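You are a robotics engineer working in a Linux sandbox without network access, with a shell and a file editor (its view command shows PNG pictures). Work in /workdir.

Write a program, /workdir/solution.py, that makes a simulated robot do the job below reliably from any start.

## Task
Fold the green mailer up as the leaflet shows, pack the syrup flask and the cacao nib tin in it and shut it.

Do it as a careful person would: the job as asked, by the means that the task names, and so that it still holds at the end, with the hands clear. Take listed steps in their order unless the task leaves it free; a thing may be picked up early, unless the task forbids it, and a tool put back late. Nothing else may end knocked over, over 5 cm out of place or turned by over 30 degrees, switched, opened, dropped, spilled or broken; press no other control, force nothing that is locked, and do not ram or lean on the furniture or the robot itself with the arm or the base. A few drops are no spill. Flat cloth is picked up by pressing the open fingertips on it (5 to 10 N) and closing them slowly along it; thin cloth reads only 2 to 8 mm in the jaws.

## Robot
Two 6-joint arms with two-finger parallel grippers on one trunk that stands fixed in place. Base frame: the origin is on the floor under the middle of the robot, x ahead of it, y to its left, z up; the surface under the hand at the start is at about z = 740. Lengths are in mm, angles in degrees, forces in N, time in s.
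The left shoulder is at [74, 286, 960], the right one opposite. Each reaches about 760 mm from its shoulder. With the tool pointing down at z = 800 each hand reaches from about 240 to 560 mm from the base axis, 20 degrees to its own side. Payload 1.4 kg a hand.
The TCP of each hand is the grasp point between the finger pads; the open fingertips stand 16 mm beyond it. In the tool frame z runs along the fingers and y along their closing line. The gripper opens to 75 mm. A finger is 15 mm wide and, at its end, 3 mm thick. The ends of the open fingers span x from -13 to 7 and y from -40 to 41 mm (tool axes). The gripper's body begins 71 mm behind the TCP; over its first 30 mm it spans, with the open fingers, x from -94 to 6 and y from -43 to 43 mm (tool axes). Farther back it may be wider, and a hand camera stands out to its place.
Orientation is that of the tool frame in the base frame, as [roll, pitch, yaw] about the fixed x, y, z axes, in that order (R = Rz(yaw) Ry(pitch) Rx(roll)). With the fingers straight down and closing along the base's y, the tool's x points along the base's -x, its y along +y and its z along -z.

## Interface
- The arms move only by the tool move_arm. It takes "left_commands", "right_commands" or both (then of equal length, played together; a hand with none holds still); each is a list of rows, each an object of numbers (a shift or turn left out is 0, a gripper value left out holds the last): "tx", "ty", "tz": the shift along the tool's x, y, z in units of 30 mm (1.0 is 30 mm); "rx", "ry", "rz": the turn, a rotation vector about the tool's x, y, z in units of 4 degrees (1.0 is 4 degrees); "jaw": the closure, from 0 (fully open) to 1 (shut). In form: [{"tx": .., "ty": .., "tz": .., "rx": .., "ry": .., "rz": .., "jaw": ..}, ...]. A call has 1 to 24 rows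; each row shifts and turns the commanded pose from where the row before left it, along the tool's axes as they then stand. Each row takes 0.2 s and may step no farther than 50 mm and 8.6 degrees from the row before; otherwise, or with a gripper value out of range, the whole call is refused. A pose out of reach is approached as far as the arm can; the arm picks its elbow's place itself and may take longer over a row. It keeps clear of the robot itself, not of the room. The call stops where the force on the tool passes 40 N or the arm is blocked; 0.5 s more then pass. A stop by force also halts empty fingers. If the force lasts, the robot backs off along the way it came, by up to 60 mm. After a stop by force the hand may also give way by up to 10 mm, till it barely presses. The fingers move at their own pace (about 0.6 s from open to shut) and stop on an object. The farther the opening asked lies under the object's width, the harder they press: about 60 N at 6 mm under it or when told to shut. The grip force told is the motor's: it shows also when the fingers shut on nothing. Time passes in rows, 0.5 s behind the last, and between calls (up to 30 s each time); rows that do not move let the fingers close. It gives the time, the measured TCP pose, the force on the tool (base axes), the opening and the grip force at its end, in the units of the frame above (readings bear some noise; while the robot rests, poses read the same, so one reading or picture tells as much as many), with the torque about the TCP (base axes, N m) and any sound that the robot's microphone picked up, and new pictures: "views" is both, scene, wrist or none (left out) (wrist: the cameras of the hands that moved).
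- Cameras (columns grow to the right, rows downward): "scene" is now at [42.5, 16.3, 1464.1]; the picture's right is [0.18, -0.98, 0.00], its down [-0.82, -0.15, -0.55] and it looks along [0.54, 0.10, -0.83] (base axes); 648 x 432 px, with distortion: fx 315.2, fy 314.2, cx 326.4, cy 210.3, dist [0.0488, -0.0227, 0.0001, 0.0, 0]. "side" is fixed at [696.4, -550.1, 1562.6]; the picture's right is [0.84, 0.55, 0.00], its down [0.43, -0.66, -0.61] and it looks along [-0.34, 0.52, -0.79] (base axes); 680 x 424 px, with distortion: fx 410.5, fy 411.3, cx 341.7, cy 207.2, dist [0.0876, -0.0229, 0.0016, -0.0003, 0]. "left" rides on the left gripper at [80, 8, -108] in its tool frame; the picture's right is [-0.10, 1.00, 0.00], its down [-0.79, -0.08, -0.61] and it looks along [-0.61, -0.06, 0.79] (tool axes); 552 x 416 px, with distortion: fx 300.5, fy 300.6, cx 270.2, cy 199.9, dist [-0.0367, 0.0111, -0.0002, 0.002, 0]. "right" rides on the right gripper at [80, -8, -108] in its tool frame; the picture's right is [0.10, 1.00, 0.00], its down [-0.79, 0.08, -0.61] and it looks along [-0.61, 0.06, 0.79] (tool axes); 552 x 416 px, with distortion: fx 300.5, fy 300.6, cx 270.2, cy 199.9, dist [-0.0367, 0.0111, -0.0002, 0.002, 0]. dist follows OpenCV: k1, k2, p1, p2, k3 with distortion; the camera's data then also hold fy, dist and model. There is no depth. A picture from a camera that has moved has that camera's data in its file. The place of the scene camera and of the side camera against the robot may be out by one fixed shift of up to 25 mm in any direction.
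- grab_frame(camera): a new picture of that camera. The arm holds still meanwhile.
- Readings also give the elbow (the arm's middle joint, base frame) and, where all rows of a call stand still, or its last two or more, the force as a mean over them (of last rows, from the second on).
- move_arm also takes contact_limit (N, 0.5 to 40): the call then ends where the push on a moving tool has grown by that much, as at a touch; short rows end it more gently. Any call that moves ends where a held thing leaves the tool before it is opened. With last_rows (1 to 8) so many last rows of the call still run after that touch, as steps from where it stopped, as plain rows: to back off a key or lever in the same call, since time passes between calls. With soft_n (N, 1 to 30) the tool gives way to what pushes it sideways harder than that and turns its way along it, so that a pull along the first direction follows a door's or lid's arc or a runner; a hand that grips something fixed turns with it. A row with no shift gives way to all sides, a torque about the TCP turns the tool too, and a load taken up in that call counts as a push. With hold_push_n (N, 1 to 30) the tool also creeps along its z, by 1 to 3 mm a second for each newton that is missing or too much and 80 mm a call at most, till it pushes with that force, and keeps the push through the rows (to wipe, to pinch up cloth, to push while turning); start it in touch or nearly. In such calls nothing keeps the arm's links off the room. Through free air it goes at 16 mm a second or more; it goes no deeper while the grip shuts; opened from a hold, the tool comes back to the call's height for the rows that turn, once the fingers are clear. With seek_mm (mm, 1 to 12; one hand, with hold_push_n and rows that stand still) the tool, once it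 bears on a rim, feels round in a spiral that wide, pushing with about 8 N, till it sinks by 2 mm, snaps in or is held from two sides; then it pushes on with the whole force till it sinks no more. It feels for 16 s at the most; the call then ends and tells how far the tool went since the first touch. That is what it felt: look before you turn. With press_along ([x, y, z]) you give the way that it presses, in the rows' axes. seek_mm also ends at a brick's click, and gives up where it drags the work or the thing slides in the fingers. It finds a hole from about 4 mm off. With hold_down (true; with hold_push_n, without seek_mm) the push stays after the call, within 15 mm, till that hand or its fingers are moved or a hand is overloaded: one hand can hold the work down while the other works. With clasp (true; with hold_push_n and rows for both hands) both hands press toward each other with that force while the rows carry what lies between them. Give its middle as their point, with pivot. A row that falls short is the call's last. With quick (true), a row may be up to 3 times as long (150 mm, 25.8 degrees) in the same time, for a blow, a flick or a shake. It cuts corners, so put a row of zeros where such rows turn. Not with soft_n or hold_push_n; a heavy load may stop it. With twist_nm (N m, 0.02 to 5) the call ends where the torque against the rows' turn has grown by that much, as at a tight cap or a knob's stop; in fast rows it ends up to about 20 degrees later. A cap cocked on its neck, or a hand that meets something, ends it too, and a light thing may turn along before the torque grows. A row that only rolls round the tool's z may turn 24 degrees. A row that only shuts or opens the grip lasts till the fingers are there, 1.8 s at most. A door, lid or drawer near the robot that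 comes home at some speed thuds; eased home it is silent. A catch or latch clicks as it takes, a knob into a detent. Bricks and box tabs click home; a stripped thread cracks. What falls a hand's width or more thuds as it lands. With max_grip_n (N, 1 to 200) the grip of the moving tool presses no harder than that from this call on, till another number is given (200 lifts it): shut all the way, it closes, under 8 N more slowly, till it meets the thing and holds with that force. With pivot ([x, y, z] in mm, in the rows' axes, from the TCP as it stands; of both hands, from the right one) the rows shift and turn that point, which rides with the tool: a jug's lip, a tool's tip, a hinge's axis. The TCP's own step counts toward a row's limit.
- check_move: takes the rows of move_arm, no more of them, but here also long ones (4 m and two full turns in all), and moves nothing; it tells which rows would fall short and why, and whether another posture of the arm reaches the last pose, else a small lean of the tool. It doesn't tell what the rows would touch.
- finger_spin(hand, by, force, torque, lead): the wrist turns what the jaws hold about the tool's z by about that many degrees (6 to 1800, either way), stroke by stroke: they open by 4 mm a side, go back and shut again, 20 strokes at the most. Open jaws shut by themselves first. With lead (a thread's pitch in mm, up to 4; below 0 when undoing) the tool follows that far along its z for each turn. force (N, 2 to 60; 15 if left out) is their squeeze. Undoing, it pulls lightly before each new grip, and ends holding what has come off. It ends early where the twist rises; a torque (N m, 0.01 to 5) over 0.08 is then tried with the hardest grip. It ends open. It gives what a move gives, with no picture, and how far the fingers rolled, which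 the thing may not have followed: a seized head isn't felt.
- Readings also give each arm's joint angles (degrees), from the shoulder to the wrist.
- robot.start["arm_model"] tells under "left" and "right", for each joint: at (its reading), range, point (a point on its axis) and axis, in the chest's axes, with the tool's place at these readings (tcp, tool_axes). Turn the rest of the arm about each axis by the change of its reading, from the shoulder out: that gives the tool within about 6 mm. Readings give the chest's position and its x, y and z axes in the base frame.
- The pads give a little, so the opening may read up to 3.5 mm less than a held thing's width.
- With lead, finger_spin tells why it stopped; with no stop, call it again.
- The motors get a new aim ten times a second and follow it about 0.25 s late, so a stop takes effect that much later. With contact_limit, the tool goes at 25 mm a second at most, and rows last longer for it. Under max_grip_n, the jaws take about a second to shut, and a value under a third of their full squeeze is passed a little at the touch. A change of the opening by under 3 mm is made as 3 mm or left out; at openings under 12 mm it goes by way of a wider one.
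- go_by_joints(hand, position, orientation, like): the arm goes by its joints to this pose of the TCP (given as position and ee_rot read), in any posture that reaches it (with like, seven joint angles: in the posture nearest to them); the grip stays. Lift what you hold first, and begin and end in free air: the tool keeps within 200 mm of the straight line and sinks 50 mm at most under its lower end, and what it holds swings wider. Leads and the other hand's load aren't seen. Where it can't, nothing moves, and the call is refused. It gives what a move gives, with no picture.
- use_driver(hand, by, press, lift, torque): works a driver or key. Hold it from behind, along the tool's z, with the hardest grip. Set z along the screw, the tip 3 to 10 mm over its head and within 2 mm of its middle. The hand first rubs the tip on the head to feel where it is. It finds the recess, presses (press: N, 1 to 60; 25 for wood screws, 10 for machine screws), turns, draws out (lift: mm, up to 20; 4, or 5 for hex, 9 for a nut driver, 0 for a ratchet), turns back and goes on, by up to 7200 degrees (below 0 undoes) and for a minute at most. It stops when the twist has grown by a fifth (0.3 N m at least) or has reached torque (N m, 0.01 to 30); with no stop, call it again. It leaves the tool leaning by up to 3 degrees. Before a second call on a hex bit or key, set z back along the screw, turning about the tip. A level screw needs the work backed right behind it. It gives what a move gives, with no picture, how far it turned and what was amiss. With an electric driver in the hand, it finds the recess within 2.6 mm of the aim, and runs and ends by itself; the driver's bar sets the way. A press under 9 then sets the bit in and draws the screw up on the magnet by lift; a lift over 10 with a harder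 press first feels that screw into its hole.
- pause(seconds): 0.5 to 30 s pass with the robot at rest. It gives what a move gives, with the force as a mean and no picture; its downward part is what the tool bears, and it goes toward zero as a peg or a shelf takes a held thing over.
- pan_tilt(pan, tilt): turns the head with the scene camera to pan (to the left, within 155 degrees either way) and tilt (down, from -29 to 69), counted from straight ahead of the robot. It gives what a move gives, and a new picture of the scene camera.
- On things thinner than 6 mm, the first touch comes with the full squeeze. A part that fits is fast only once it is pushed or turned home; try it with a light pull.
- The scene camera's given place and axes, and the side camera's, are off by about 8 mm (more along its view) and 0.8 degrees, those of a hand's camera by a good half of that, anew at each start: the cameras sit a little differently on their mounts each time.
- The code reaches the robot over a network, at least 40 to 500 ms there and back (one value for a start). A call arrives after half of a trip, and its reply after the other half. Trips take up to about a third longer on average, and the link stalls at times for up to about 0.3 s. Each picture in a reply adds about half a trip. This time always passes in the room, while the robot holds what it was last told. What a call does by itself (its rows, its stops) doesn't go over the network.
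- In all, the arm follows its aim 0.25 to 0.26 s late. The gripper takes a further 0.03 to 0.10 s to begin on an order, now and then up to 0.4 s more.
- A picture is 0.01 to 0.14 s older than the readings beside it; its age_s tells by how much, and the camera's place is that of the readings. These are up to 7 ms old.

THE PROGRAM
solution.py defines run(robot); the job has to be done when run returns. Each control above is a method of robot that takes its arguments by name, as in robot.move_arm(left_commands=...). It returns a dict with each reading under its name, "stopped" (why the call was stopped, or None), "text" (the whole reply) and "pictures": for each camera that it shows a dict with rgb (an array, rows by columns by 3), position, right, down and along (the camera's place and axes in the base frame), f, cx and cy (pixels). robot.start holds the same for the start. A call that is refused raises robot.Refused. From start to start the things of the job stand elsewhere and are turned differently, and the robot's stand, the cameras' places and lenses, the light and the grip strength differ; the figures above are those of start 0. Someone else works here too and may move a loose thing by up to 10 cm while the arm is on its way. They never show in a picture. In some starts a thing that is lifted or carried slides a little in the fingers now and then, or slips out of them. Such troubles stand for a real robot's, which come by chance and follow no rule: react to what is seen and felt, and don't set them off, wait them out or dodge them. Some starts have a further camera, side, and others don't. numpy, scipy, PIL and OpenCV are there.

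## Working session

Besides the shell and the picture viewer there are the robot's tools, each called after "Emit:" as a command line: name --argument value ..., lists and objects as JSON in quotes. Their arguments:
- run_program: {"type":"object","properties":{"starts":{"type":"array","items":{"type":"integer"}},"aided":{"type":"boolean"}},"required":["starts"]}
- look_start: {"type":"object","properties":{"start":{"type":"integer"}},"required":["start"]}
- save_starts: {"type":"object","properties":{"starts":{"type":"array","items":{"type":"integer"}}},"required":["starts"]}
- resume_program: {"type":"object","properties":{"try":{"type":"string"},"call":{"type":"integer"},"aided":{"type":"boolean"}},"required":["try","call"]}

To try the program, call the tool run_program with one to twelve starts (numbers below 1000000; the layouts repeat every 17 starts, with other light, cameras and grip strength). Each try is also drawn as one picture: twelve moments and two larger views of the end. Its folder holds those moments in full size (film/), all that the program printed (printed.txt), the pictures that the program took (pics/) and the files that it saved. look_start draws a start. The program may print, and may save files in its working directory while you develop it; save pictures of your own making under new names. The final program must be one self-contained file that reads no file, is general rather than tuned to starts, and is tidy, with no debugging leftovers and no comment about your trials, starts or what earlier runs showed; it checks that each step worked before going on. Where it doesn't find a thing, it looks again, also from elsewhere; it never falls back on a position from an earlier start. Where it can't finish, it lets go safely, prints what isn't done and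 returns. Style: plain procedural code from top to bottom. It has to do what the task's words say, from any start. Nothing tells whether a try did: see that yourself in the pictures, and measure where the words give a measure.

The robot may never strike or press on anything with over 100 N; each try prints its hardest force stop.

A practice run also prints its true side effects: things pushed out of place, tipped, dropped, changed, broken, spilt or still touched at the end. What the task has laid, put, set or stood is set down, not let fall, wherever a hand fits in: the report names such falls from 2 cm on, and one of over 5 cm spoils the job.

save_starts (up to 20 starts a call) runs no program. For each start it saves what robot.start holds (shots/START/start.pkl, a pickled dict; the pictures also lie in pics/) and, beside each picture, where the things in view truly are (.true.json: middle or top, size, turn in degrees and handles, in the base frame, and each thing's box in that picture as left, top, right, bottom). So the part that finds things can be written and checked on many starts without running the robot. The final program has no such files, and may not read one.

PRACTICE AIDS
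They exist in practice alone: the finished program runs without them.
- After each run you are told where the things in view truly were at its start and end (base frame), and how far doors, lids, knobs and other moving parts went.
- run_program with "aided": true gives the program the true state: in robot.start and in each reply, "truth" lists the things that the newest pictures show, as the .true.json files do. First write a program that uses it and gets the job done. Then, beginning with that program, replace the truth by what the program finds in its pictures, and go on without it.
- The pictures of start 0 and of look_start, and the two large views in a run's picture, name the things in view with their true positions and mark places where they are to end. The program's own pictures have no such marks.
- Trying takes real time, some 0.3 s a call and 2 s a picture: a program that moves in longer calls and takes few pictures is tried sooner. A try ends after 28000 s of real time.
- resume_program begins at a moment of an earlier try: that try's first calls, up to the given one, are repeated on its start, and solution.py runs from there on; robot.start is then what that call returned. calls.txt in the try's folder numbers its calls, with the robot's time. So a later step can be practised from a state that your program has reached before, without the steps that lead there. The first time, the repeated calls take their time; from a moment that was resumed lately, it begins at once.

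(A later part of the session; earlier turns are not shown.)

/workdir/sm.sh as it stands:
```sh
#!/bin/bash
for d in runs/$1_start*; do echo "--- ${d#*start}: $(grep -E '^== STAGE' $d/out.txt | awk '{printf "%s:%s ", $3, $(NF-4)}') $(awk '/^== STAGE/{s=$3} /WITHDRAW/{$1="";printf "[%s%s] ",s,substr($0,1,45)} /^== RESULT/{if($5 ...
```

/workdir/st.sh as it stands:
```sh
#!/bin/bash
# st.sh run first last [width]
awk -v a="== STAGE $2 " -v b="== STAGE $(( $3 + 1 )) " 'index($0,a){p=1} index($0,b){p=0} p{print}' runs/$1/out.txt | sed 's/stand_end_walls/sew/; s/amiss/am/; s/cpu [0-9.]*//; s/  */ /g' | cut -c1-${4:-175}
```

```bash
cd /workdir; ./sm.sh 062; ./st.sh 062_start193 10 14 210 | grep -vE 'park:|withdraw:' | cut -c1-200
```

```text
--- 193: 0:0 1:23 2:32 3:33 4:88 5:89 6:104 7:119 8:135 9:215 10:354 11:374 12:395 13:413 14:439  [8 the end walls do not stand upright] [9 False] [9 False] [13 False] [14 False] [14 False] [14 False] 
--- 196: 0:0 1:23 2:25 3:33 4:82 5:83 6:98 7:113 8:129 9:178 10:212 11:232 12:251 13:269 14:280  
--- 203: 0:0 1:23 2:38 3:46 4:102 5:120 6:134 7:150 8:166  [3 injected] [8 an end wall has given way] [8 the end walls do not stand upright] [8 the end walls do not stand upright] [8 an end wall has given way] [8 the end walls do not stand upright] [8 the end walls do not stand upright] 
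--- 204: 0:0 1:23 2:32 3:41 4:90 5:91 6:105 7:121 8:137 9:209 10:247 11:269 12:287 13:305 14:316  [8 the end walls do not stand upright] [9 sink_tabs:613 SHORT/CRASH] [9 sink_tabs:615 SHORT/CRASH] [9 sink_tabs:615 SHORT/CRASH] [9 sink_tabs:615 SHORT/CRASH] [9 sink_tabs:615 SHORT/CRASH] [9 sink_tabs:615 SHORT/CRASH] [9 sink_tabs:615 SHORT/CRASH] 
== STAGE 10 pack syrup flask call 354 t 680.9 real 826
355 SURVEY pack:744 (380 -8 -91) true (374 -10 741 -91 0) am 0.00 | 
357 ITEM syrup flask (417 419 -43) true (424 411 751 -43 0)
358 t685 pick:729 l(-430 34 60) lag(2 -3 -5) F(-1 0 1) o75 | 
359 ITEM syrup flask (417 422 -43) true (424 411 751 -43 0)
360 t687 pick:734 l(-431 34 12) lag(1 -3 -4) F(1 -1 2) o75 | 
361 t688 pick:734 l(-429 29 9) lag(1 0 -1) F(0 1 0) o75 | 
362 t688 pick:734 l(-428 28 8) lag(0 3 0) F(1 0 1) o75 | 
363 t689 pick:734 l(-431 35 10) lag(1 0 -2) F(0 -2 0) o75 | 
364 t692 pick:737 l(-430 35 9) lag(1 -1 -1) F(0 0 1) o52 | syrup=(427 414 751 -43 0)
365 t693 pack:756 l(-430 33 47) lag(0 2 6) F(-1 0 -3) o52 | syrup=(425 414 789 -43 1)
366 t695 pack:757 l(-211 -5 55) lag(1 4 3) F(-1 2 -1) o52 | syrup=(379 199 797 -89 7)
367 SURVEY pack:758 (380 -8 -91) true (374 -10 741 -91 0) am 0.00 | 
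368 t698 pack:759 l(-4 -9 106) lag(4 1 2) F(-2 -2 -2) o52 | syrup=(370 -10 848 -90 8)
369 t699 pack:760 l(1 4 31) lag(-1 -1 -1) F(0 0 -1) o52 | box=(374 -10 742 -91 1) syrup=(380 -12 770 -90 8)
370 t700 pack:761 l(-1 1 18) lag(1 4 -4) F(0 1 5) o52 | box=(374 -10 741 -91 0) syrup=(378 -10 757 -90 7)
371 t702 pack:770 l(0 4 17) lag(0 1 -3) F(0 -1 0) o60 | box=(375 -10 742 -91 0) syrup=(379 -10 754 -90 0)
372 t704 pack:771 l(-214 -7 143) lag(-1 -5 0) F(0 3 0) o60 | box=(375 -10 741 -91 0) lid=-2
== RESULT 10 pack True | box=(375 -10 741 -91 0) syrup=(379 -10 754 -90 0) cacao=(292 -533 750 -60 0) Rlin=90 Rfe=90 Rtop=90 Rwal=90 Rbe=90 front=89 Llin=88 Ltop=92 Lbe=90 Lwal=90 Lfe=90 back=89 lid=-
== STAGE 11 pack cacao nib tin call 374 t 707.8 real 850
375 SURVEY pack:744 (380 -9 -91) true (375 -10 741 -91 0) am 0.00 | 
377 ITEM cacao nib tin (299 -532 -59) true (292 -533 750 -60 0)
378 t713 pick:729 r(527 -73 57) lag(-3 -3 -2) F(0 2 1) o75 | 
379 ITEM cacao nib tin (288 -543 -59) true (292 -533 750 -60 0)
380 t714 pick:734 r(533 -81 10) lag(-2 -3 -2) F(0 0 0) o75 | 
381 t715 pick:734 r(530 -86 7) lag(0 0 1) F(0 1 0) o75 | 
382 t716 pick:734 r(529 -85 7) lag(2 2 1) F(0 0 0) o75 | 
383 t716 pick:734 r(533 -82 8) lag(0 1 0) F(-1 -1 -1) o75 | 
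384 t720 pick:737 r(534 -81 9) lag(0 -1 -1) F(0 0 0) o52 | cacao=(296 -531 750 -60 0)
385 t720 pack:756 r(532 -84 48) lag(2 3 5) F(-1 0 -2) o52 | cacao=(295 -529 789 -60 1)
386 t726 pack:757 r(211 0 54) lag(-1 3 2) F(1 0 0) o52 | cacao=(376 -224 793 87 8)
387 SURVEY pack:758 (380 -8 -91) true (375 -10 741 -91 0) am 0.00 | 
388 t728 pack:759 r(3 -4 105) lag(-3 -1 2) F(4 -2 -1) o52 | cacao=(376 -15 844 88 9)
389 t729 pack:760 r(-3 6 54) lag(3 -3 -3) F(2 -1 0) o52 | cacao=(381 -11 791 89 8)
390 t730 pack:760 r(0 2 50) lag(3 -2 2) F(-2 2 -2) o52 | cacao=(378 -14 786 89 8)
391 t732 pack:761 r(1 1 41) lag(2 1 -6) F(2 -3 6) o52 | syrup=(378 -11 754 -92 0) cacao=(378 -15 778 88 8)
392 t733 pack:770 r(1 3 40) lag(2 -1 -5) F(1 -1 0) o59 | cacao=(377 -15 775 88 0)
393 t735 pack:771 r(215 -7 141) lag(0 -3 1) F(1 -2 -1) o59 | 
== RESULT 11 pack True | box=(375 -10 741 -91 0) syrup=(378 -11 754 -92 0) cacao=(377 -15 775 88 0) Rlin=90 Rfe=90 Rtop=90 Rwal=90 Rbe=90 front=89 Llin=88 Ltop=92 Lbe=90 Lwal=90 Lfe=90 back=89 lid=-2
== STAGE 12 fold_wings call 395 t 738.6 real 874
396 SURVEY fold_wings:822 (380 -9 -91) true (375 -10 741 -91 0) am 0.00 Lwin 0/0 Rwin 0/0 | 
397 t744 crease_wings:788 l(-176 57 169) lag(4 -1 -2) F(0 -1 0) o52 r(174 58 166) lag(-2 -1 0) F(0 -3 0) o52 | 
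398 t745 crease_wings:789 l(-119 60 135) lag(1 -3 -6) F(-1 2 0) o52 r(119 62 133) lag(-1 -5 -4) F(0 1 2) o52 | 
399 t747 crease_wings:790 l(-120 58 134) lag(2 -1 -5) F(0 -1 2) o2 r(120 60 132) lag(-2 -4 -3) F(1 0 4) o2 | box=(379 -10 742 -91 1) syrup=(381 -11 755 -91 1) cacao=(381 -15 776 89 1) lid=1
400 t751 crease_wings:796 l(-66 30 136) lag(0 -6 -7) F(-2 1 2) o2 r(112 36 131) lag(-4 -5 -2) F(0 0 0) o2 | box=(392 -4 741 -91 0) syrup=(392 -5 754 -91 0) cacao=(391 -8 775 88 0) Lwin=116 Rwin=44
401 t755 crease_wings:796 l(-100 34 135) lag(0 -9 -7) F(1 0 0) o2 r(72 27 132) lag(-6 -3 -3) F(2 -1 1) o2 | box=(393 -2 742 -93 0) syrup=(393 -3 754 -93 0) cacao=(392 -7 775 87 0) Lwin=63 Rwin=113
402 t757 crease_wings:796 l(-101 34 135) lag(1 -8 -6) F(-1 -1 2) o2 r(102 34 132) lag(-2 -9 -4) F(1 0 0) o2 | box=(395 -3 742 -91 0) syrup=(395 -4 754 -91 0) cacao=(394 -8 775 88 0) Lwin=61 Rwin=60
403 t758 crease_wings:797 l(-102 29 130) lag(2 -4 -2) F(0 1 0) o30 r(100 31 130) lag(0 -5 -2) F(-1 0 1) o30 | box=(395 -3 741 -91 0) Lwin=58 Rwin=56
404 t759 crease_wings:798 l(-122 -8 162) lag(0 -4 -3) F(2 1 0) o30 r(120 -6 160) lag(2 -7 -1) F(0 1 0) o30 | 
405 SURVEY fold_wings:825 (396 -1 -91) true (395 -3 741 -91 0) am 0.00 Lwin 60/58 Rwin 59/56 | 
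406 t764 squeeze_wings:812 l(-153 21 135) lag(3 -1 -3) F(0 -1 0) o54 r(152 21 134) lag(-2 -1 -1) F(-2 -2 0) o54 | 
407 t765 squeeze_wings:813 l(-114 21 133) lag(2 -1 0) F(-1 3 -1) o54 r(112 24 131) lag(0 -4 2) F(0 1 0) o54 | 
408 t767 squeeze_wings:814 l(-67 11 137) lag(-7 5 -5) F(-1 -1 0) o54 r(68 15 135) lag(6 1 -2) F(1 -3 0) o54 | box=(398 -3 741 -91 0) syrup=(398 -4 754 -91 0) cacao=(397 -8 775 89 0) Lwin=112 lid=-3 Rw
409 t770 squeeze_wings:815 l(-46 51 137) lag(5 2 -4) F(-3 -2 2) o8 r(46 51 133) lag(-5 1 0) F(3 -2 2) o8 | box=(396 -3 742 -91 0) syrup=(396 -4 754 -91 0) cacao=(396 -7 775 88 0) Lwin=172 back=90 lid=
410 t772 squeeze_wings:817 l(-79 16 129) lag(-1 0 3) F(0 2 0) o54 r(80 18 128) lag(0 -2 5) F(0 1 0) o54 | box=(399 -3 741 -91 0) syrup=(399 -4 754 -91 0) cacao=(398 -7 775 89 0) Lwin=101 Rwin=101
411 t774 squeeze_wings:818 l(-171 15 133) lag(1 3 0) F(1 -2 0) o54 r(171 21 133) lag(-1 -3 0) F(-1 -3 1) o54 | Lwin=93 Rwin=92
412 SURVEY fold_wings:829 (402 -1 -90) true (399 -3 741 -91 0) am 0.00 Lwin 94/93 Rwin 96/92 | 
== RESULT 12 fold_wings True | box=(399 -3 741 -91 0) syrup=(399 -4 754 -91 0) cacao=(398 -7 775 89 0) Rlin=90 Rfe=90 Rtop=90 Rwal=90 Rbe=90 front=89 Llin=88 Ltop=91 Lbe=90 Lwal=90 Lwin=93 Lfe=90 back
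== STAGE 13 crease_tuck call 413 t 777.8 real 954
414 SURVEY crease_tuck:862 (402 -2 -90) true (399 -3 741 -91 0) am 0.00 | 
415 t782 crease_tuck:864 r(69 59 270) lag(-1 -3 -1) F(0 1 0) o50 | 
416 t783 crease_tuck:865 r(41 61 215) lag(-1 -4 -1) F(2 -4 -2) o50 | 
417 t785 crease_tuck:866 r(41 59 214) lag(-1 -3 1) F(0 0 1) o2 | syrup=(399 -5 754 -91 0) cacao=(398 -8 775 89 0) tuck=2
418 t787 crease_tuck:867 r(39 113 194) lag(1 -5 -1) F(-2 3 5) o2 | box=(404 -4 766 -90 25) syrup=(410 -11 777 -90 25) cacao=(445 38 783 90 28) lid=2 tuck=62
419 t788 crease_tuck:872 r(38 127 169) lag(2 -3 -2) F(-1 1 5) o2 | box=(407 -5 773 -89 34) syrup=(415 -12 783 -89 34) cacao=(449 38 784 91 37) tuck=97
420 t789 crease_tuck:873 r(37 139 153) lag(3 -2 -7) F(-2 -1 7) o2 | box=(415 -5 775 -89 37) syrup=(442 -12 771 -81 37) cacao=(458 39 784 92 38) front=91 tuck=118
421 t792 crease_tuck:874 r(42 34 201) lag(-2 -6 -3) F(0 0 3) o2 | box=(389 -6 745 -91 3) syrup=(414 -14 756 -81 3) cacao=(421 36 777 89 3) lid=-2 tuck=65
422 t793 let_go:853 r(42 29 194) lag(-2 -2 4) F(0 0 -1) o40 | box=(389 -6 741 -91 0) syrup=(413 -14 754 -81 0) cacao=(418 36 775 89 0) tuck=60
423 t795 let_go:855 r(193 -10 222) lag(0 -1 1) F(0 1 -1) o40 | 
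424 SURVEY crease_tuck:877 (391 -5 -90) true (389 -6 741 -91 0) am 0.02 tuck 31/60 | 
== RESULT 13 crease_tuck False | box=(389 -6 741 -91 0) syrup=(413 -14 754 -81 0) cacao=(418 36 775 89 0) Rlin=90 Rfe=90 Rtop=90 Rwal=90 Rbe=90 front=91 Llin=88 Ltop=91 Lbe=90 Lwal=90 Lwin=92 Lfe=90 b
425 SURVEY crease_tuck:859 (391 -5 -90) true (389 -6 741 -91 0) am 0.05 lid -1/-1 tuck 33/60 | 
426 t800 lid_from_side:836 l(-193 10 131) lag(3 0 -1) F(0 1 0) o75 | 
428 SIDE -1 true -1 60 place (393 -2 -88) am 0.03
429 SURVEY crease_tuck:862 (391 -5 -90) true (389 -6 741 -91 0) am 0.06 | 
430 t806 crease_tuck:864 r(72 9 252) lag(-5 -1 2) F(1 -2 -2) o50 | 
431 t808 crease_tuck:865 r(42 38 207) lag(-2 0 1) F(1 -3 -1) o50 | 
432 t810 crease_tuck:866 r(40 41 213) lag(0 -4 -4) F(0 -1 0) o2 | box=(391 -6 741 -91 0) syrup=(415 -14 754 -81 0) cacao=(420 36 775 90 0) tuck=39
433 t811 crease_tuck:867 r(39 115 197) lag(1 -8 -4) F(-4 4 3) o2 | box=(395 -6 765 -91 25) syrup=(422 -15 766 -82 25) cacao=(436 36 783 89 25) tuck=67
434 t813 crease_tuck:872 r(42 125 164) lag(-2 -1 3) F(-2 2 2) o2 | box=(394 -11 775 -90 37) syrup=(421 -19 771 -83 37) cacao=(438 32 784 90 37) lid=0 tuck=101
435 t814 crease_tuck:873 r(36 136 151) lag(4 2 -5) F(3 -4 10) o2 | box=(409 -8 776 -89 39) syrup=(439 -11 768 -89 39) cacao=(452 35 784 91 39) lid=2 tuck=119
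436 t817 crease_tuck:874 r(40 34 204) lag(0 -6 -6) F(0 1 3) o2 | box=(381 -10 747 -91 5) syrup=(411 -14 756 -91 5) cacao=(414 32 777 89 5) lid=-2 tuck=67
437 t818 let_go:853 r(41 32 200) lag(-1 -4 -2) F(0 1 0) o40 | box=(381 -10 741 -91 0) syrup=(410 -14 754 -91 0) cacao=(410 33 775 89 0) tuck=62
438 t819 let_go:855 r(192 -6 227) lag(1 -4 -5) F(-1 2 0) o40 | 
439 SURVEY crease_tuck:877 (385 -9 -90) true (381 -10 741 -91 0) am 0.02 tuck 61/62 | 
== RESULT 13 crease_tuck True | box=(381 -10 741 -91 0) syrup=(410 -14 754 -91 0) cacao=(410 33 775 89 0) Rlin=90 Rfe=90 Rtop=90 Rwal=90 Rbe=90 front=91 Llin=88 Ltop=91 Lbe=90 Lwal=90 Lwin=92 Lfe=90 b
== STAGE 14 shut_lid call 439 t 819.4 real 1005
440 SURVEY shut_lid:927 (385 -9 -90) true (381 -10 741 -91 0) am 0.05 | 
441 t824 tuck_in:893 r(-1 17 224) lag(-2 -4 -4) F(-1 1 0) o68 | 
442 t826 tuck_in:895 r(1 6 176) lag(-4 -7 1) F(2 1 3) o68 | syrup=(409 -14 754 -91 0) lid=8 tuck=93
443 t827 tuck_in:897 r(1 9 159) lag(-4 -3 1) F(1 -4 3) o68 | tuck=120
444 t828 tuck_in:900 r(-1 8 152) lag(-2 -3 6) F(1 1 3) o46 | cacao=(410 32 775 89 0) lid=6 tuck=126
445 t830 tuck_in:905 r(-2 -5 143) lag(-1 -2 -4) F(0 5 3) o46 | lid=15
446 t831 tuck_in:905 r(-4 -17 128) lag(1 -5 -6) F(0 3 5) o46 | lid=27 tuck=129
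447 t832 tuck_in:905 r(-6 -27 109) lag(3 -7 -7) F(1 0 7) o47 | lid=42
448 t833 tuck_in:905 r(-7 -33 92) lag(4 -8 -8) F(0 3 4) o47 | lid=55
449 t834 tuck_in:905 r(-7 -39 76) lag(4 -5 -6) F(0 1 4) o47 | box=(378 -11 741 -91 0) syrup=(406 -15 754 -91 0) cacao=(407 32 777 89 13) Lwin=89 lid=66
450 t837 tuck_in:913 r(-5 2 95) lag(-1 -2 0) F(1 -2 5) o52 | cacao=(407 32 778 88 21) lid=70 tuck=117
451 t838 tuck_in:914 r(-4 0 89) lag(-2 -2 2) F(0 1 4) o67 | box=(377 -11 741 -91 0) syrup=(406 -16 754 -91 0) cacao=(406 33 779 88 30) lid=74 tuck=102
452 t840 shut_lid:931 r(-9 7 94) lag(6 -29 -25) F(4 1 19) o66 | syrup=(405 -17 754 -91 0) cacao=(406 34 779 88 33) lid=77
453 t842 shut_lid:934 r(0 -27 144) lag(-3 5 6) F(1 -1 -1) o66 | box=(369 -11 741 -90 0) syrup=(397 -17 754 -90 0) cacao=(396 35 778 90 33)
455 SURVEY shut_lid:936 (371 -10 -89) true (369 -11 741 -90 0) am 0.01 tuck 90/101 | 
456 t849 lid_from_side:836 l(-193 10 132) lag(3 0 -2) F(0 0 0) o75 | 
458 SIDE 81 true 76 101 place (366 -7 -91) am 0.03
== RESULT 14 shut_lid False | box=(369 -11 741 -90 0) syrup=(397 -17 754 -90 0) cacao=(396 35 778 90 33) Rlin=90 Rfe=90 Rtop=90 Rwal=90 Rbe=90 front=90 Llin=89 Ltop=91 Lbe=90 Lwal=90 Lwin=88 Lfe=90 ba
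459 SURVEY shut_lid:924 (371 -10 -89) true (369 -11 741 -90 0) am 0.04 lid 80/76 tuck 120/101 | 
460 t857 lid_from_side:836 l(-192 12 132) lag(2 -2 -2) F(0 -3 0) o75 | 
462 SIDE 81 true 76 101 place (367 -6 -91) am 0.04
463 t865 shut_lid:930 r(1 -26 109) lag(-4 4 1) F(0 -2 0) o66 | 
464 t867 shut_lid:931 r(1 -23 93) lag(-4 1 -24) F(5 -2 24) o66 | syrup=(397 -18 754 -90 0) cacao=(397 35 777 89 36) lid=80 tuck=99
465 t869 shut_lid:934 r(0 -28 145) lag(-3 6 5) F(1 0 -2) o66 | box=(370 -8 741 -90 0) syrup=(399 -16 754 -90 0) cacao=(399 38 777 89 37)
467 SURVEY shut_lid:936 (373 -7 -89) true (370 -8 741 -90 0) am 0.04 tuck 90/99 | 
468 t877 lid_from_side:836 l(-193 11 133) lag(3 -1 -3) F(-1 2 0) o75 | 
470 SIDE 84 true 80 99 place (369 -4 -91) am 0.03
== RESULT 14 shut_lid False | box=(370 -8 741 -90 0) syrup=(399 -16 754 -90 0) cacao=(399 38 777 89 37) Rlin=90 Rfe=90 Rtop=90 Rwal=90 Rbe=90 front=90 Llin=89 Ltop=91 Lbe=90 Lwal=90 Lwin=88 Lfe=90 bac
471 SURVEY shut_lid:924 (373 -7 -90) true (370 -8 741 -90 0) am 0.03 lid 80/80 tuck 112/99 | 
472 t885 lid_from_side:836 l(-191 8 131) lag(1 2 -1) F(0 -1 0) o75 | 
474 SIDE 85 true 80 99 place (367 -3 -92) am 0.04
475 t893 shut_lid:930 r(1 -25 110) lag(-4 3 0) F(0 0 2) o66 | 
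476 t895 shut_lid:931 r(3 -24 90) lag(-6 2 -21) F(5 -1 24) o66 | syrup=(399 -18 754 -90 0) cacao=(399 37 776 89 39) lid=82 tuck=97
477 t897 shut_lid:934 r(1 -28 144) lag(-4 6 6) F(0 0 -1) o66 | box=(372 -4 741 -91 0) syrup=(400 -16 754 -90 0) cacao=(401 40 776 89 39)
479 SURVEY shut_lid:936 (374 -3 -90) true (372 -4 741 -91 0) am 0.04 tuck 90/97 | 
480 t905 lid_from_side:836 l(-194 9 134) lag(4 1 -4) F(0 -2 -1) o75 | 
482 SIDE 86 true 82 97 place (370 0 -92) am 0.04
== RESULT 14 shut_lid False | box=(372 -4 741 -91 0) syrup=(400 -16 754 -90 0) cacao=(401 40 776 89 39) Rlin=90 Rfe=90 Rtop=90 Rwal=90 Rbe=90 front=90 Llin=89 Ltop=91 Lbe=90 Lwal=90 Lwin=88 Lfe=90 bac
483 SURVEY shut_lid:924 (374 -3 -90) true (372 -4 741 -91 0) am 0.04 lid 87/82 tuck 120/97 | 
484 t913 lid_from_side:836 l(-193 8 132) lag(3 2 -2) F(0 -2 0) o75 | 
486 SIDE 86 true 82 97 place (370 0 -92) am 0.04
487 t921 shut_lid:930 r(0 -27 111) lag(-3 5 -1) F(0 1 1) o66 | 
488 t924 shut_lid:931 r(4 -28 77) lag(-7 6 -8) F(5 0 20) o66 | syrup=(399 -19 754 -90 0) cacao=(400 39 774 89 35) front=89 lid=91 tuck=88
489 t925 shut_lid:934 r(1 -30 145) lag(-4 8 5) F(0 1 -2) o66 | syrup=(400 -19 754 -90 0)
491 SURVEY shut_lid:936 (374 -2 -90) true (372 -4 741 -91 0) am 0.03 tuck 90/88 | 
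492 t933 lid_from_side:836 l(-192 9 131) lag(2 1 -1) F(0 0 0) o75 | 
494 SIDE 92 true 91 88 place (372 1 -91) am 0.06
== RESULT 14 shut_lid True | box=(372 -4 741 -91 0) syrup=(400 -19 754 -90 0) cacao=(400 39 774 89 35) Rlin=90 Rfe=90 Rtop=90 Rwal=90 Rbe=90 front=89 Llin=89 Ltop=91 Lbe=90 Lwal=90 Lwin=88 Lfe=90 back
== END t 937.1 real 1116
```

```bash
cd /workdir; ./sm.sh 061; ./st.sh 062_start193 8 9 190 | grep -vE 'park:|withdraw:|RESEAT' | cut -c1-170
```

```text
--- 191: 0:0 1:23 2:25 3:33 4:76 5:77 6:91 7:105 8:121 9:169 10:205 11:223 12:241 13:260 14:271  
--- 192: 0:0 1:23 2:33 3:41 4:93 5:94 6:108 7:124 8:140 9:188 10:224 11:243 12:260 13:278 14:289  
--- 193: 0:0 1:23 2:32 3:33 4:85 5:86 6:101 7:116 8:132 9:217 10:251 11:270 12:297 13:315 14:326  [8 the end walls do not stand upright] [11 stopped in row 15 (right hand): the held thi] [14 False] 
--- 194: 0:0 1:23 2:32 3:40 4:82 5:83 6:97 7:111 8:127 9:175 10:211 11:231 12:251 13:269 14:280  
--- 195: 0:0 1:23 2:32 3:40 4:85 5:86 6:101 7:116 8:132 9:183 10:229 11:247 12:264 13:282 14:293  [9 stopped in row 2 (left hand): the force on t] 
--- 196: 0:0 1:23 2:25 3:33  [3 stopped in row 10 (left hand): the force on ] [3 the left hand missed the front wall] [3 the mailer is not seen as expected] [3 the mailer is not seen as expected] [3 the mailer is not seen as expected] [3 the mailer is not seen as expected] 
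--- 197: 0:0 1:23 2:32 3:48 4:101 5:102 6:116 7:132 8:148 9:195 10:253 11:272 12:289 13:307 14:318  [9 stopped in row 8 (left hand): the force on t] 
--- 198: 0:0 1:23 2:32 3:40 4:101 5:102 6:117 7:132 8:148 9:200 10:234 11:254 12:272 13:290 14:301  
--- 199: 0:0 1:23 2:32 3:40 4:85 5:86 6:101 7:116 8:132 9:180 10:214 11:232 12:249 13:267 14:278  
--- 200: 0:0 1:23 2:32 3:40 4:85 5:86 6:101 7:115 8:131 9:179 10:215 11:234 12:255 13:273 14:284  
--- 201: 0:0 1:23 2:32 3:40 4:82 5:83 6:97 7:112 8:128 9:174 10:211 11:232 12:250 13:268 14:279  
--- 202: 0:0 1:23 2:25 3:33 4:83 5:84 6:99 7:114 8:130 9:208 10:242 11:262 12:279 13:297 14:308  [8 an end wall has given way] 
== STAGE 8 close_right_wall call 135 t 274.9 real 281
136 SURVEY close_right_wall:653 (375 3 -90) true (372 1 741 -90 0) am 0.00 back 43/44 front 54/53 Rwal 57/58 Rtop 0/-1 Rlin 0/-1 Lbe 84/82 Lfe 84/84 | 
137 t280 hold:406 r(41 -7 42) lag(0 -2 -2) F(0 1 1) o30 | 
138 t282 hold:407 r(33 3 13) lag(5 -6 -10) F(0 0 20) o29 | 
139 t285 close_right_wall:664 l(-120 0 126) lag(0 0 -1) F(-1 0 0) o30 | 
140 t287 draw_wall:496 l(-74 65 104) lag(0 -1 -4) F(0 -1 1) o24 | 
141 t288 draw_wall:497 l(-74 67 73) lag(0 -3 -3) F(0 1 2) o24 | back=42
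142 t290 draw_wall:498 l(-74 17 63) lag(0 9 3) F(0 -1 6) o24 | Rwal=56 Rbe=83 back=84
143 t292 draw_wall:500 l(-73 19 96) lag(-1 -2 1) F(0 0 0) o24 | Rbe=81 back=64
144 t293 draw_wall:496 l(-74 -45 103) lag(0 -5 -3) F(0 1 0) o24 | 
145 t295 draw_wall:497 l(-73 -41 75) lag(-1 -9 -5) F(-1 1 3) o24 | front=58 Lfe=86
146 t296 draw_wall:498 l(-73 -18 67) lag(-1 -8 -1) F(0 0 4) o24 | front=77 Lfe=88
147 t298 draw_wall:500 l(-73 -20 100) lag(-1 2 1) F(0 0 0) o24 | front=70 Lfe=84
148 t300 unhold:413 r(51 -25 147) lag(-1 -2 3) F(-1 1 0) o30 | 
149 t302 close_right_wall:669 r(214 -12 166) lag(1 -2 -1) F(-1 -1 0) o30 | 
150 SURVEY close_right_wall:670 (375 1 -90) true (372 1 741 -90 0) am 0.00 back 63/64 front 71/70 | 
151 t305 bear_on_ears:522 l(-70 5 104) lag(-2 -5 -6) F(-1 0 0) o75 stay -0.3 roll 0.6/0.0 | 
152 t308 bear_on_ears:524 l(-73 6 73) lag(1 -6 -3) F(0 1 10) o75 stay -0.3 roll 2.4/2.5 | 
153 t310 bear_on_ears:524 l(-74 1 72) lag(2 -3 -2) F(0 1 10) o75 stay -0.3 roll 1.5/2.5 | box=(372 1 742 -90 0) front=67
154 t311 bear_on_ears:530 l(-73 0 73) lag(1 -2 -3) F(-1 0 13) o75 stay -0.3 roll 1.3/2.5 | box=(372 1 741 -90 0)
155 t312 bear_on_ears:530 l(-73 -1 73) lag(1 -1 -3) F(1 2 17) o75 stay -0.3 roll 0.7/2.5 | box=(372 1 742 -90 0) front=63 back=66
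156 t313 bear_on_ears:530 l(-74 -2 72) lag(2 0 -2) F(0 -2 20) o74 stay 0.4 roll 0.2/2.5 | back=68
157 t315 sew:550 l(-73 10 67) lag(2 -12 -2) F(-1 0 16) o46 stay 1.3 roll 1.7/1.3 | box=(371 2 742 -90 0) front=86 back=62
158 SURVEY sew:551 (374 2 -90) true (371 2 742 -90 0) am 0.00 back 62/62 front 86/86 | 
159 t317 lift_rails:511 l(-74 9 69) lag(1 2 0) F(0 -1 -1) o46 | box=(372 2 741 -91 0) front=70 Lfe=80 back=59
160 t320 lift_rails:512 l(-118 1 126) lag(-2 -1 -1) F(0 2 -1) o46 | 
 WITHDRAW the end walls do not stand upright
162 
173 SURVEY close_right_wall:653 (376 3 -90) true (372 2 741 -91 0) am 0.00 back 59/59 front 69/70 Rwal 54/56 Rtop -0/-1 Rlin 3/-1 Lbe 85/83 Lfe 80/80 | 
174 t338 hold:406 r(35 -6 46) lag(6 -3 -6) F(0 -1 1) o30 | 
175 t341 hold:407 r(31 0 12) lag(7 -3 -9) F(0 0 22) o29 | 
176 t344 close_right_wall:664 l(-120 5 131) lag(0 -5 -6) F(-1 2 0) o46 | 
177 t345 draw_wall:496 l(-74 47 104) lag(0 -1 -4) F(0 -3 2) o24 | 
178 t347 draw_wall:497 l(-75 52 74) lag(1 -6 -4) F(0 -1 5) o24 | back=57
179 t348 draw_wall:498 l(-74 19 64) lag(0 7 2) F(-2 0 7) o24 | Rbe=83 Lbe=85 back=84 lid=-2
180 t350 draw_wall:500 l(-74 20 98) lag(0 -1 0) F(0 -1 0) o24 | Rbe=81 Lbe=83 back=64
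181 t352 unhold:413 r(53 -26 147) lag(-3 -1 3) F(1 -1 -1) o30 | 
182 t354 close_right_wall:669 r(214 -15 166) lag(1 1 -1) F(-1 2 1) o30 | 
183 SURVEY close_right_wall:670 (375 3 -90) true (372 2 741 -91 0) am 0.00 back 63/64 front 70/70 | 
184 t357 bear_on_ears:522 l(-71 8 103) lag(-1 -4 -5) F(-1 0 1) o75 stay 1.3 roll 0.7/0.0 | 
185 t360 bear_on_ears:524 l(-75 14 72) lag(3 -10 -2) F(-2 -2 9) o75 stay 1.3 roll 4.0/2.5 | back=61
186 t362 bear_on_ears:524 l(-75 6 72) lag(3 -8 -2) F(1 0 7) o75 stay 1.3 roll 2.8/2.5 | Lfe=82
187 t363 bear_on_ears:530 l(-74 9 73) lag(2 -10 -3) F(0 -1 11) o75 stay 1.3 roll 3.2/2.5 | 
188 t364 bear_on_ears:530 l(-75 11 73) lag(3 -12 -3) F(1 2 15) o75 stay 1.3 roll 3.5/2.5 | box=(372 2 742 -91 0)
189 t365 bear_on_ears:530 l(-74 11 73) lag(2 -12 -3) F(-1 1 18) o75 stay 0.5 roll 3.5/2.5 | 
190 t367 sew:550 l(-74 7 68) lag(2 -8 -3) F(-3 2 19) o45 stay -0.3 roll 2.0/1.3 | box=(372 2 741 -91 0) front=80 Lfe=80 back=77
191 SURVEY sew:551 (375 3 -90) true (372 2 741 -91 0) am 0.00 back 77/77 front 81/80 | 
192 t370 sew:550 l(-73 4 65) lag(3 -7 -3) F(-2 1 17) o36 stay -0.3 roll -0.7/-1.7 | front=82 back=82
193 SURVEY sew:551 (375 3 -90) true (372 2 741 -91 0) am 0.00 back 82/82 front 82/82 | 
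194 t371 sew:550 l(-73 4 62) lag(4 -6 -2) F(-2 0 18) o26 stay -0.3 roll -1.5/-2.1 | front=88 back=85
195 SURVEY sew:551 (375 2 -90) true (372 2 741 -91 0) am 0.00 back 85/85 front 87/88 | 
196 t373 roll_wall:639 r(234 -13 33) lag(1 -1 -1) F(-2 -1 1) o20 | box=(372 2 742 -91 0) Rwal=54
197 t376 wrap:586 r(123 -12 51) lag(2 -2 -1) F(1 2 -1) o58 | box=(372 2 741 -91 0) Rfe=90 Rtop=1 Rwal=90 Rbe=90
198 t377 wrap:587 r(99 -13 54) lag(0 -1 0) F(3 0 2) o57 | box=(372 2 742 -91 1) Rlin=11 Rtop=45
199 t379 wrap:588 r(97 -20 52) lag(1 6 3) F(1 -2 2) o58 | box=(372 2 741 -91 0) Rlin=20 Rtop=96
200 t381 wrap:592 r(93 -14 15) lag(3 0 -2) F(-1 0 2) o35 | Rlin=61
201 t382 wrap:593 r(94 -15 15) lag(2 1 -2) F(0 -1 0) o35 | 
202 t384 wrap:596 r(88 -13 15) lag(3 -1 -2) F(0 0 0) o8 | Rlin=106 Rtop=74 Lbe=85 Lfe=82
203 t386 sink_tabs:613 r(80 -9 20) lag(11 -5 -7) F(-1 2 22) o8.4 g56 | 
204 t387 sink_tabs:615 r(81 -9 17) lag(10 -5 -4) F(-2 1 17) o9.0 g15 | Rlin=100 Rtop=80 !! click, click
205 t389 sink_tabs:615 r(81 -9 12) lag(10 -5 1) F(-2 2 15) o9.0 g11 | 
206 t391 sink_tabs:615 r(81 -10 11) lag(10 -4 2) F(-2 3 16) o9.2 g6 | 
207 t392 sink_tabs:616 r(90 -4 17) lag(0 -4 -2) F(0 -1 -1) o30.1 g0 | 
208 t395 sink_tabs:617 r(149 -8 131) lag(1 -2 -1) F(-1 -2 1) o30.1 g0 | 
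209 SURVEY roll_wall:642 (374 4 -90) true (372 2 741 -91 0) am 0.00 Rwal 89/90 Rtop 30/81 Rlin 86/99 | 
210 t398 seat_wall:625 r(66 1 103) lag(0 -4 -3) F(0 2 -1) o0 | 
211 t402 seat_wall:626 r(70 8 68) lag(-4 -11 4) F(0 3 24) o0 | Rlin=88 Rtop=92
212 t405 seat_wall:627 r(148 -9 129) lag(2 -1 1) F(-1 3 0) o0 | 
213 t407 close_right_wall:673 l(-56 -3 63) lag(0 3 1) F(-1 0 2) o27 | box=(371 0 741 -90 0) Lbe=91 Lfe=96 back=88 lid=0
214 t410 close_right_wall:674 l(-150 3 133) lag(0 -3 -3) F(0 0 0) o27 | Lbe=83 Lfe=85
== RESULT 8 close_right_wall True | box=(371 0 741 -90 0) syrup=(424 411 751 -43 0) cacao=(292 -533 750 -60 0) Rlin=88 Rfe=90 Rtop=91 Rwal=90 Rbe=90 front=88 Lbe=83 Lfe=8
== STAGE 9 close_left_wall call 215 t 412.4 real 422
216 SURVEY close_left_wall:680 (373 1 -89) true (371 0 741 -90 0) am 0.00 Lwal 2/0 Ltop -8/0 Llin 6/0 back 88/88 front 89/88 Lfe 87/85 Lbe 88/83 | 
217 t416 close_left_wall:685 r(86 -4 40) lag(4 -4 -4) F(0 0 1) o44 | box=(371 0 742 -90 0)
218 t418 close_left_wall:686 r(87 -5 38) lag(3 -3 -2) F(-1 0 2) o9 | box=(371 2 742 -90 0)
219 t419 close_left_wall:687 r(81 1 43) lag(9 -9 -7) F(1 0 14) o9 | 
220 t421 scoop:224 l(-243 -2 24) lag(-1 -3 -4) F(-1 -1 0) o40 | 
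221 t423 scoop:226 l(-243 -1 1) lag(0 -4 -3) F(-2 -1 5) o40 | 
222 t425 scoop:228 l(-237 -3 19) lag(2 -2 -1) F(-4 -1 0) o40 | box=(372 2 742 -90 0) Llin=4 Ltop=4 Lwal=4
223 t427 scoop:230 l(-247 1 17) lag(1 -6 -6) F(0 1 1) o40 | Llin=1 Ltop=1 Lwal=0
224 t430 scoop:231 l(-234 11 4) lag(13 -16 0) F(-7 1 2) o40 | box=(372 -5 741 -91 0)
225 t433 scoop:235 l(-251 -4 20) lag(1 -1 0) F(-1 -2 -1) o40 | 
226 t435 scoop:226 l(-245 -2 2) lag(2 -3 -4) F(-1 -1 7) o40 | 
227 t437 scoop:228 l(-224 -1 22) lag(-11 -4 -4) F(1 0 0) o40 | 
228 t439 scoop:230 l(-247 2 18) lag(1 -7 -6) F(0 1 0) o40 | 
229 t442 scoop:231 l(-234 7 4) lag(13 -12 0) F(-7 1 2) o40 | 
230 t445 scoop:235 l(-250 -3 22) lag(0 -2 -2) F(1 2 -2) o40 | 
231 t446 scoop:226 l(-243 -2 1) lag(0 -3 -3) F(-2 1 4) o40 | 
232 t449 scoop:228 l(-232 -5 20) lag(-3 0 -2) F(0 0 -1) o40 | Ltop=3 Lwal=5
233 t451 scoop:230 l(-247 3 17) lag(1 -8 -6) F(0 1 0) o40 | Ltop=1 Lwal=0
234 t454 scoop:231 l(-233 6 4) lag(12 -11 0) F(-8 1 2) o40 | 
235 t456 scoop:235 l(-251 -4 22) lag(1 -1 -2) F(0 2 -1) o40 | 
236 t458 scoop:226 l(-246 -4 1) lag(3 -1 -3) F(0 -3 2) o40 | 
237 t461 scoop:228 l(-226 -2 21) lag(-9 -3 -4) F(0 0 -1) o40 | 
238 t463 scoop:230 l(-247 0 16) lag(1 -5 -5) F(1 -2 1) o40 | 
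239 t466 scoop:231 l(-218 -6 6) lag(-3 1 -2) F(-1 1 -1) o40 | 
240 t467 scoop:234 l(-212 -7 6) lag(-3 2 -3) F(-1 2 0) o40 | 
241 t468 raise_door:470 l(-172 -5 34) lag(-1 0 -5) F(0 -3 0) o75 | 
242 t471 raise_door:471 l(-92 -1 71) lag(-8 -4 -10) F(-1 2 0) o75 | 
243 t472 raise_door:471 l(-99 -2 70) lag(-9 -3 -9) F(0 1 -1) o75 | 
244 t474 close_left_wall:692 l(-236 -2 106) lag(-1 -3 -6) F(2 -1 0) o75 | 
245 SURVEY close_left_wall:693 (374 -4 -90) true (372 -5 741 -91 0) am 0.00 Lwal 2/0 | 
246 t477 scoop:224 l(-245 4 27) lag(1 -9 -7) F(1 -1 1) o40 | 
247 t479 scoop:226 l(-244 0 2) lag(1 -5 -4) F(-1 1 4) o40 | 
248 t482 scoop:228 l(-235 -3 21) lag(0 -2 -3) F(-3 0 -1) o40 | Llin=3 Ltop=3 Lwal=4
249 t484 scoop:230 l(-246 2 18) lag(0 -7 -6) F(0 0 0) o40 | Llin=1 Ltop=1 Lwal=0
250 t487 scoop:231 l(-219 -5 7) lag(-2 0 -3) F(0 0 0) o40 | 
251 t487 scoop:234 l(-212 -3 8) lag(-3 -2 -4) F(-1 0 1) o40 | 
252 t489 raise_door:470 l(-173 1 37) lag(-1 -6 -7) F(1 -2 0) o75 | 
253 t491 raise_door:471 l(-94 -2 70) lag(-6 -3 -9) F(1 1 -1) o75 | 
254 t492 raise_door:471 l(-99 -4 68) lag(-7 -1 -7) F(1 -2 1) o75 | 
255 t495 close_left_wall:692 l(-238 1 107) lag(1 -6 -6) F(1 -1 -1) o75 | 
256 SURVEY close_left_wall:693 (374 -4 -90) true (372 -5 741 -91 0) am 0.00 Lwal 1/0 | 
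257 t498 scoop:224 l(-246 2 28) lag(2 -7 -8) F(0 -1 1) o40 | 
258 t500 scoop:226 l(-246 -3 2) lag(3 -2 -4) F(0 -1 4) o40 | 
259 t502 scoop:228 l(-226 3 25) lag(-9 -8 -7) F(0 2 -1) o40 | 
260 t504 scoop:230 l(-247 4 19) lag(1 -9 -7) F(1 -1 0) o40 | 
261 t507 scoop:231 l(-238 14 4) lag(17 -19 -1) F(-9 1 2) o40 | 
262 t510 scoop:235 l(-252 0 23) lag(2 -5 -3) F(0 -2 0) o40 | 
263 t512 scoop:226 l(-245 1 2) lag(2 -6 -4) F(0 -1 4) o40 | 
264 t514 scoop:228 l(-235 -3 22) lag(0 -2 -4) F(-2 0 -1) o40 | Llin=3 Ltop=3 Lwal=5
265 t516 scoop:230 l(-248 4 19) lag(2 -9 -7) F(1 0 1) o40 | Llin=1 Ltop=1 Lwal=0
266 t519 scoop:231 l(-220 0 8) lag(-1 -5 -5) F(-1 1 1) o40 | 
267 t520 scoop:234 l(-213 -2 8) lag(-2 -3 -4) F(-1 1 0) o40 | 
268 t522 raise_door:470 l(-174 -1 37) lag(1 -4 -8) F(0 1 -2) o75 | 
269 t524 raise_door:471 l(-93 1 70) lag(-7 -6 -9) F(0 3 -2) o75 | 
270 t525 raise_door:471 l(-100 -1 69) lag(-7 -4 -8) F(1 0 0) o75 | 
271 t527 close_left_wall:692 l(-239 3 108) lag(2 -8 -7) F(1 -1 1) o75 | 
272 SURVEY close_left_wall:693 (374 -4 -90) true (372 -5 741 -91 0) am 0.00 Lwal 1/0 | 
273 t529 close_left_wall:695 r(89 -7 35) lag(1 -1 1) F(0 0 -2) o44 | 
274 t530 close_left_wall:696 r(90 -8 122) lag(0 0 3) F(0 0 0) o44 | 
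== RESULT 9 close_left_wall False | box=(372 -5 741 -91 0) syrup=(424 411 751 -43 0) cacao=(292 -533 750 -60 0) Rlin=88 Rfe=90 Rtop=91 Rwal=90 Rbe=90 front=88 Lbe=83 Lfe=
276 SURVEY close_left_wall:680 (374 -4 -90) true (372 -5 741 -91 0) am 0.00 Lwal -0/0 Ltop -4/0 Llin 6/0 back 88/88 front 88/88 Lfe 88/84 Lbe 86/83 | 
277 t536 close_left_wall:685 r(87 -5 40) lag(3 -3 -4) F(0 1 1) o44 | box=(372 -5 742 -91 0)
278 t538 close_left_wall:686 r(87 -4 40) lag(3 -4 -4) F(0 0 1) o9 | box=(372 -4 742 -91 0) Rlin=90
279 t539 close_left_wall:687 r(81 0 44) lag(9 -8 -8) F(2 1 14) o9 | 
280 t541 scoop:224 l(-245 5 27) lag(1 -10 -7) F(1 0 1) o40 | 
281 t543 scoop:226 l(-246 2 2) lag(3 -7 -4) F(0 -1 4) o40 | 
282 t545 scoop:228 l(-236 -1 21) lag(1 -4 -3) F(-4 2 0) o40 | box=(373 -4 742 -91 0) Llin=3 Ltop=4 Lwal=4
283 t547 scoop:230 l(-248 4 20) lag(2 -9 -8) F(0 -1 1) o40 | Llin=1 Ltop=1 Lwal=0
284 t550 scoop:231 l(-219 0 9) lag(-2 -5 -5) F(-2 2 -1) o40 | 
285 t551 scoop:234 l(-212 -3 9) lag(-3 -2 -4) F(0 0 -2) o40 | 
286 t553 raise_door:470 l(-173 -1 35) lag(-1 -4 -6) F(1 0 1) o75 | 
287 t555 raise_door:471 l(-95 2 72) lag(-5 -7 -11) F(-1 1 0) o75 | 
288 t556 raise_door:471 l(-97 2 71) lag(-7 -7 -10) F(1 -1 -1) o75 | 
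289 t559 close_left_wall:692 l(-239 2 107) lag(1 -7 -7) F(0 1 0) o75 | 
290 SURVEY close_left_wall:693 (375 -3 -90) true (373 -4 742 -91 0) am 0.00 Lwal -0/0 | 
291 t562 scoop:224 l(-247 4 28) lag(3 -9 -8) F(1 2 -1) o40 | box=(372 -4 742 -91 0)
292 t564 scoop:226 l(-247 0 2) lag(4 -5 -4) F(0 0 4) o40 | 
293 t566 scoop:228 l(-231 0 22) lag(-4 -5 -4) F(-1 0 -1) o40 | box=(373 -4 742 -91 0)
294 t568 scoop:230 l(-249 8 20) lag(3 -13 -8) F(0 0 1) o40 | 
295 t571 scoop:231 l(-235 11 5) lag(14 -16 -1) F(-7 3 1) o40 | box=(373 -8 741 -91 0)
296 t574 scoop:235 l(-253 2 24) lag(3 -7 -4) F(-1 2 0) o40 | 
297 t576 scoop:226 l(-247 1 2) lag(4 -6 -4) F(-1 0 4) o40 | 
298 t578 scoop:228 l(-227 4 24) lag(-8 -9 -6) F(0 -1 -1) o40 | 
299 t580 scoop:230 l(-249 8 20) lag(3 -13 -8) F(1 -1 2) o40 | 
300 t583 scoop:231 l(-219 0 9) lag(-2 -5 -5) F(-2 1 -3) o40 | 
301 t584 scoop:234 l(-213 -1 9) lag(-2 -4 -5) F(-1 1 -1) o40 | 
302 t586 raise_door:470 l(-175 4 38) lag(2 -9 -8) F(-1 0 0) o75 | 
303 t588 raise_door:471 l(-95 2 73) lag(-5 -7 -12) F(-1 -1 0) o75 | 
304 t589 raise_door:471 l(-99 1 72) lag(-6 -6 -11) F(1 0 0) o75 | 
305 t591 close_left_wall:692 l(-240 5 107) lag(3 -10 -7) F(1 0 0) o75 | 
306 SURVEY close_left_wall:693 (375 -6 -91) true (373 -8 741 -91 0) am 0.00 Lwal -1/0 | 
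307 t594 scoop:224 l(-245 5 28) lag(1 -10 -8) F(0 -1 1) o40 | 
308 t596 scoop:226 l(-246 3 3) lag(3 -8 -5) F(-1 0 4) o40 | 
309 t599 scoop:228 l(-229 6 24) lag(-6 -11 -6) F(-1 0 -1) o40 | 
310 t601 scoop:230 l(-250 10 20) lag(4 -15 -8) F(1 -1 1) o40 | 
311 t604 scoop:231 l(-221 2 9) lag(0 -7 -5) F(-1 0 1) o40 | 
312 t604 scoop:234 l(-214 1 9) lag(-1 -6 -4) F(-2 2 -2) o40 | 
313 t606 raise_door:470 l(-176 5 38) lag(2 -10 -9) F(1 -2 1) o75 | 
314 t608 raise_door:471 l(-96 5 74) lag(-4 -10 -13) F(-1 1 0) o75 | 
315 t611 close_left_wall:692 l(-243 7 108) lag(5 -12 -8) F(1 -1 0) o75 | 
316 SURVEY close_left_wall:693 (375 -6 -91) true (373 -8 741 -91 0) am 0.00 Lwal -1/0 | 
317 t613 close_left_wall:695 r(91 -10 34) lag(-1 2 2) F(-1 2 -2) o44 | Rtop=90
318 t614 close_left_wall:696 r(91 -7 122) lag(-1 -1 3) F(0 -1 -2) o44 | 
== RESULT 9 close_left_wall False | box=(373 -8 741 -91 0) syrup=(424 411 751 -43 0) cacao=(292 -533 750 -60 0) Rlin=89 Rfe=90 Rtop=90 Rwal=90 Rbe=90 front=88 Lbe=83 Lfe=
321 SURVEY close_left_wall:680 (375 -6 -91) true (373 -8 741 -91 0) am 0.00 Lwal -1/0 Ltop -3/0 Llin 5/0 back 88/88 front 88/88 Lfe 86/84 Lbe 87/83 | 
322 t621 close_left_wall:685 r(88 -3 39) lag(2 -5 -3) F(0 -1 0) o44 | box=(374 -8 742 -91 0)
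323 t622 close_left_wall:686 r(89 -5 37) lag(1 -3 -1) F(0 0 2) o9 | box=(374 -7 742 -91 0)
324 t623 close_left_wall:687 r(83 1 42) lag(7 -9 -6) F(-2 3 13) o9 | box=(374 -8 742 -91 0)
325 t625 scoop:224 l(-245 -5 23) lag(1 0 -3) F(0 -3 1) o40 | 
326 t627 scoop:226 l(-245 -6 1) lag(2 1 -3) F(-1 -1 4) o40 | 
327 t630 scoop:228 l(-236 -9 15) lag(1 4 2) F(-3 -1 0) o40 | Lwal=3
328 t632 scoop:230 l(-247 -2 13) lag(1 -3 -2) F(1 2 0) o40 | Lwal=0
329 t635 scoop:231 l(-220 -6 2) lag(-1 1 0) F(-1 0 0) o40 | Lwal=4
330 t636 scoop:234 l(-214 -5 3) lag(-1 0 0) F(-1 1 0) o40 | 
331 t637 raise_door:470 l(-175 -8 28) lag(2 3 1) F(0 -2 0) o75 | box=(374 -8 743 -91 1) Llin=6 Ltop=7 Lwal=16
332 t640 raise_door:471 l(-97 -3 64) lag(-2 -2 -3) F(-1 1 0) o75 | box=(374 -8 742 -91 1) Llin=1 Ltop=1 Lbe=89 Lwal=87 Lfe=89
333 t642 close_left_wall:692 l(-236 -5 102) lag(-1 0 -1) F(1 0 1) o75 | box=(374 -8 742 -91 0)
334 SURVEY close_left_wall:693 (376 -7 -91) true (374 -8 742 -91 0) am 0.00 Lwal 39/87 | 
335 t644 roll_wall:639 l(-234 -19 31) lag(-1 5 1) F(1 -1 2) o20 | Lwal=39
336 t647 wrap:586 l(-126 -13 50) lag(1 -1 0) F(-1 1 -2) o58 | Lwal=87
337 t648 wrap:587 l(-100 -16 53) lag(1 2 1) F(-3 1 1) o58 | Llin=11 Ltop=44 Lwal=90
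338 t650 wrap:588 l(-100 -24 49) lag(2 10 6) F(-2 -2 3) o58 | box=(374 -8 741 -91 0) Llin=17 Ltop=100
339 t652 wrap:592 l(-94 -14 15) lag(-2 0 -2) F(0 -1 2) o35 | Llin=58
340 t653 wrap:593 l(-95 -16 14) lag(-1 2 -1) F(-1 -2 1) o35 | box=(374 -8 742 -91 0)
341 t655 wrap:596 l(-90 -15 15) lag(-1 1 -2) F(1 0 2) o8 | box=(374 -10 741 -91 0) Llin=108 Ltop=72
342 t657 sink_tabs:613 l(-82 -8 19) lag(-9 -6 -6) F(2 2 22) o8.4 g54 | 
343 t658 sink_tabs:615 l(-83 -11 15) lag(-8 -3 -2) F(2 1 18) o9.0 g15 | Llin=100 Ltop=80 !! click, click
344 t660 sink_tabs:615 l(-82 -9 12) lag(-9 -5 1) F(2 2 15) o9.0 g11 | 
345 t662 sink_tabs:615 l(-82 -9 12) lag(-9 -5 1) F(2 2 14) o9.2 g7 | 
346 t663 sink_tabs:616 l(-94 -8 17) lag(4 0 -2) F(-1 -2 1) o30.1 g0 | box=(374 -10 742 -91 0) Llin=98
347 t666 sink_tabs:617 l(-150 -9 132) lag(0 -1 -2) F(0 -1 0) o30.1 g0 | 
348 SURVEY roll_wall:642 (377 -9 -91) true (374 -10 742 -91 0) am 0.00 Lwal 89/90 Ltop 52/81 Llin 84/98 | 
349 t669 seat_wall:625 l(-68 -2 102) lag(2 -1 -2) F(0 1 -1) o0 | 
350 t673 seat_wall:626 l(-69 7 72) lag(3 -10 0) F(1 2 24) o0 | box=(374 -10 741 -91 0) Llin=88 Ltop=92
351 t676 seat_wall:627 l(-150 -10 128) lag(0 0 2) F(0 -1 0) o0 | box=(374 -10 742 -91 0)
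352 t678 close_left_wall:695 r(90 -6 35) lag(0 -2 1) F(-1 0 0) o44 | 
353 t679 close_left_wall:696 r(92 -9 121) lag(-2 1 4) F(0 0 -2) o44 | box=(374 -10 741 -91 0)
== RESULT 9 close_left_wall True | box=(374 -10 741 -91 0) syrup=(424 411 751 -43 0) cacao=(292 -533 750 -60 0) Rlin=90 Rfe=90 Rtop=90 Rwal=90 Rbe=90 front=89 Llin=88 Lto
```

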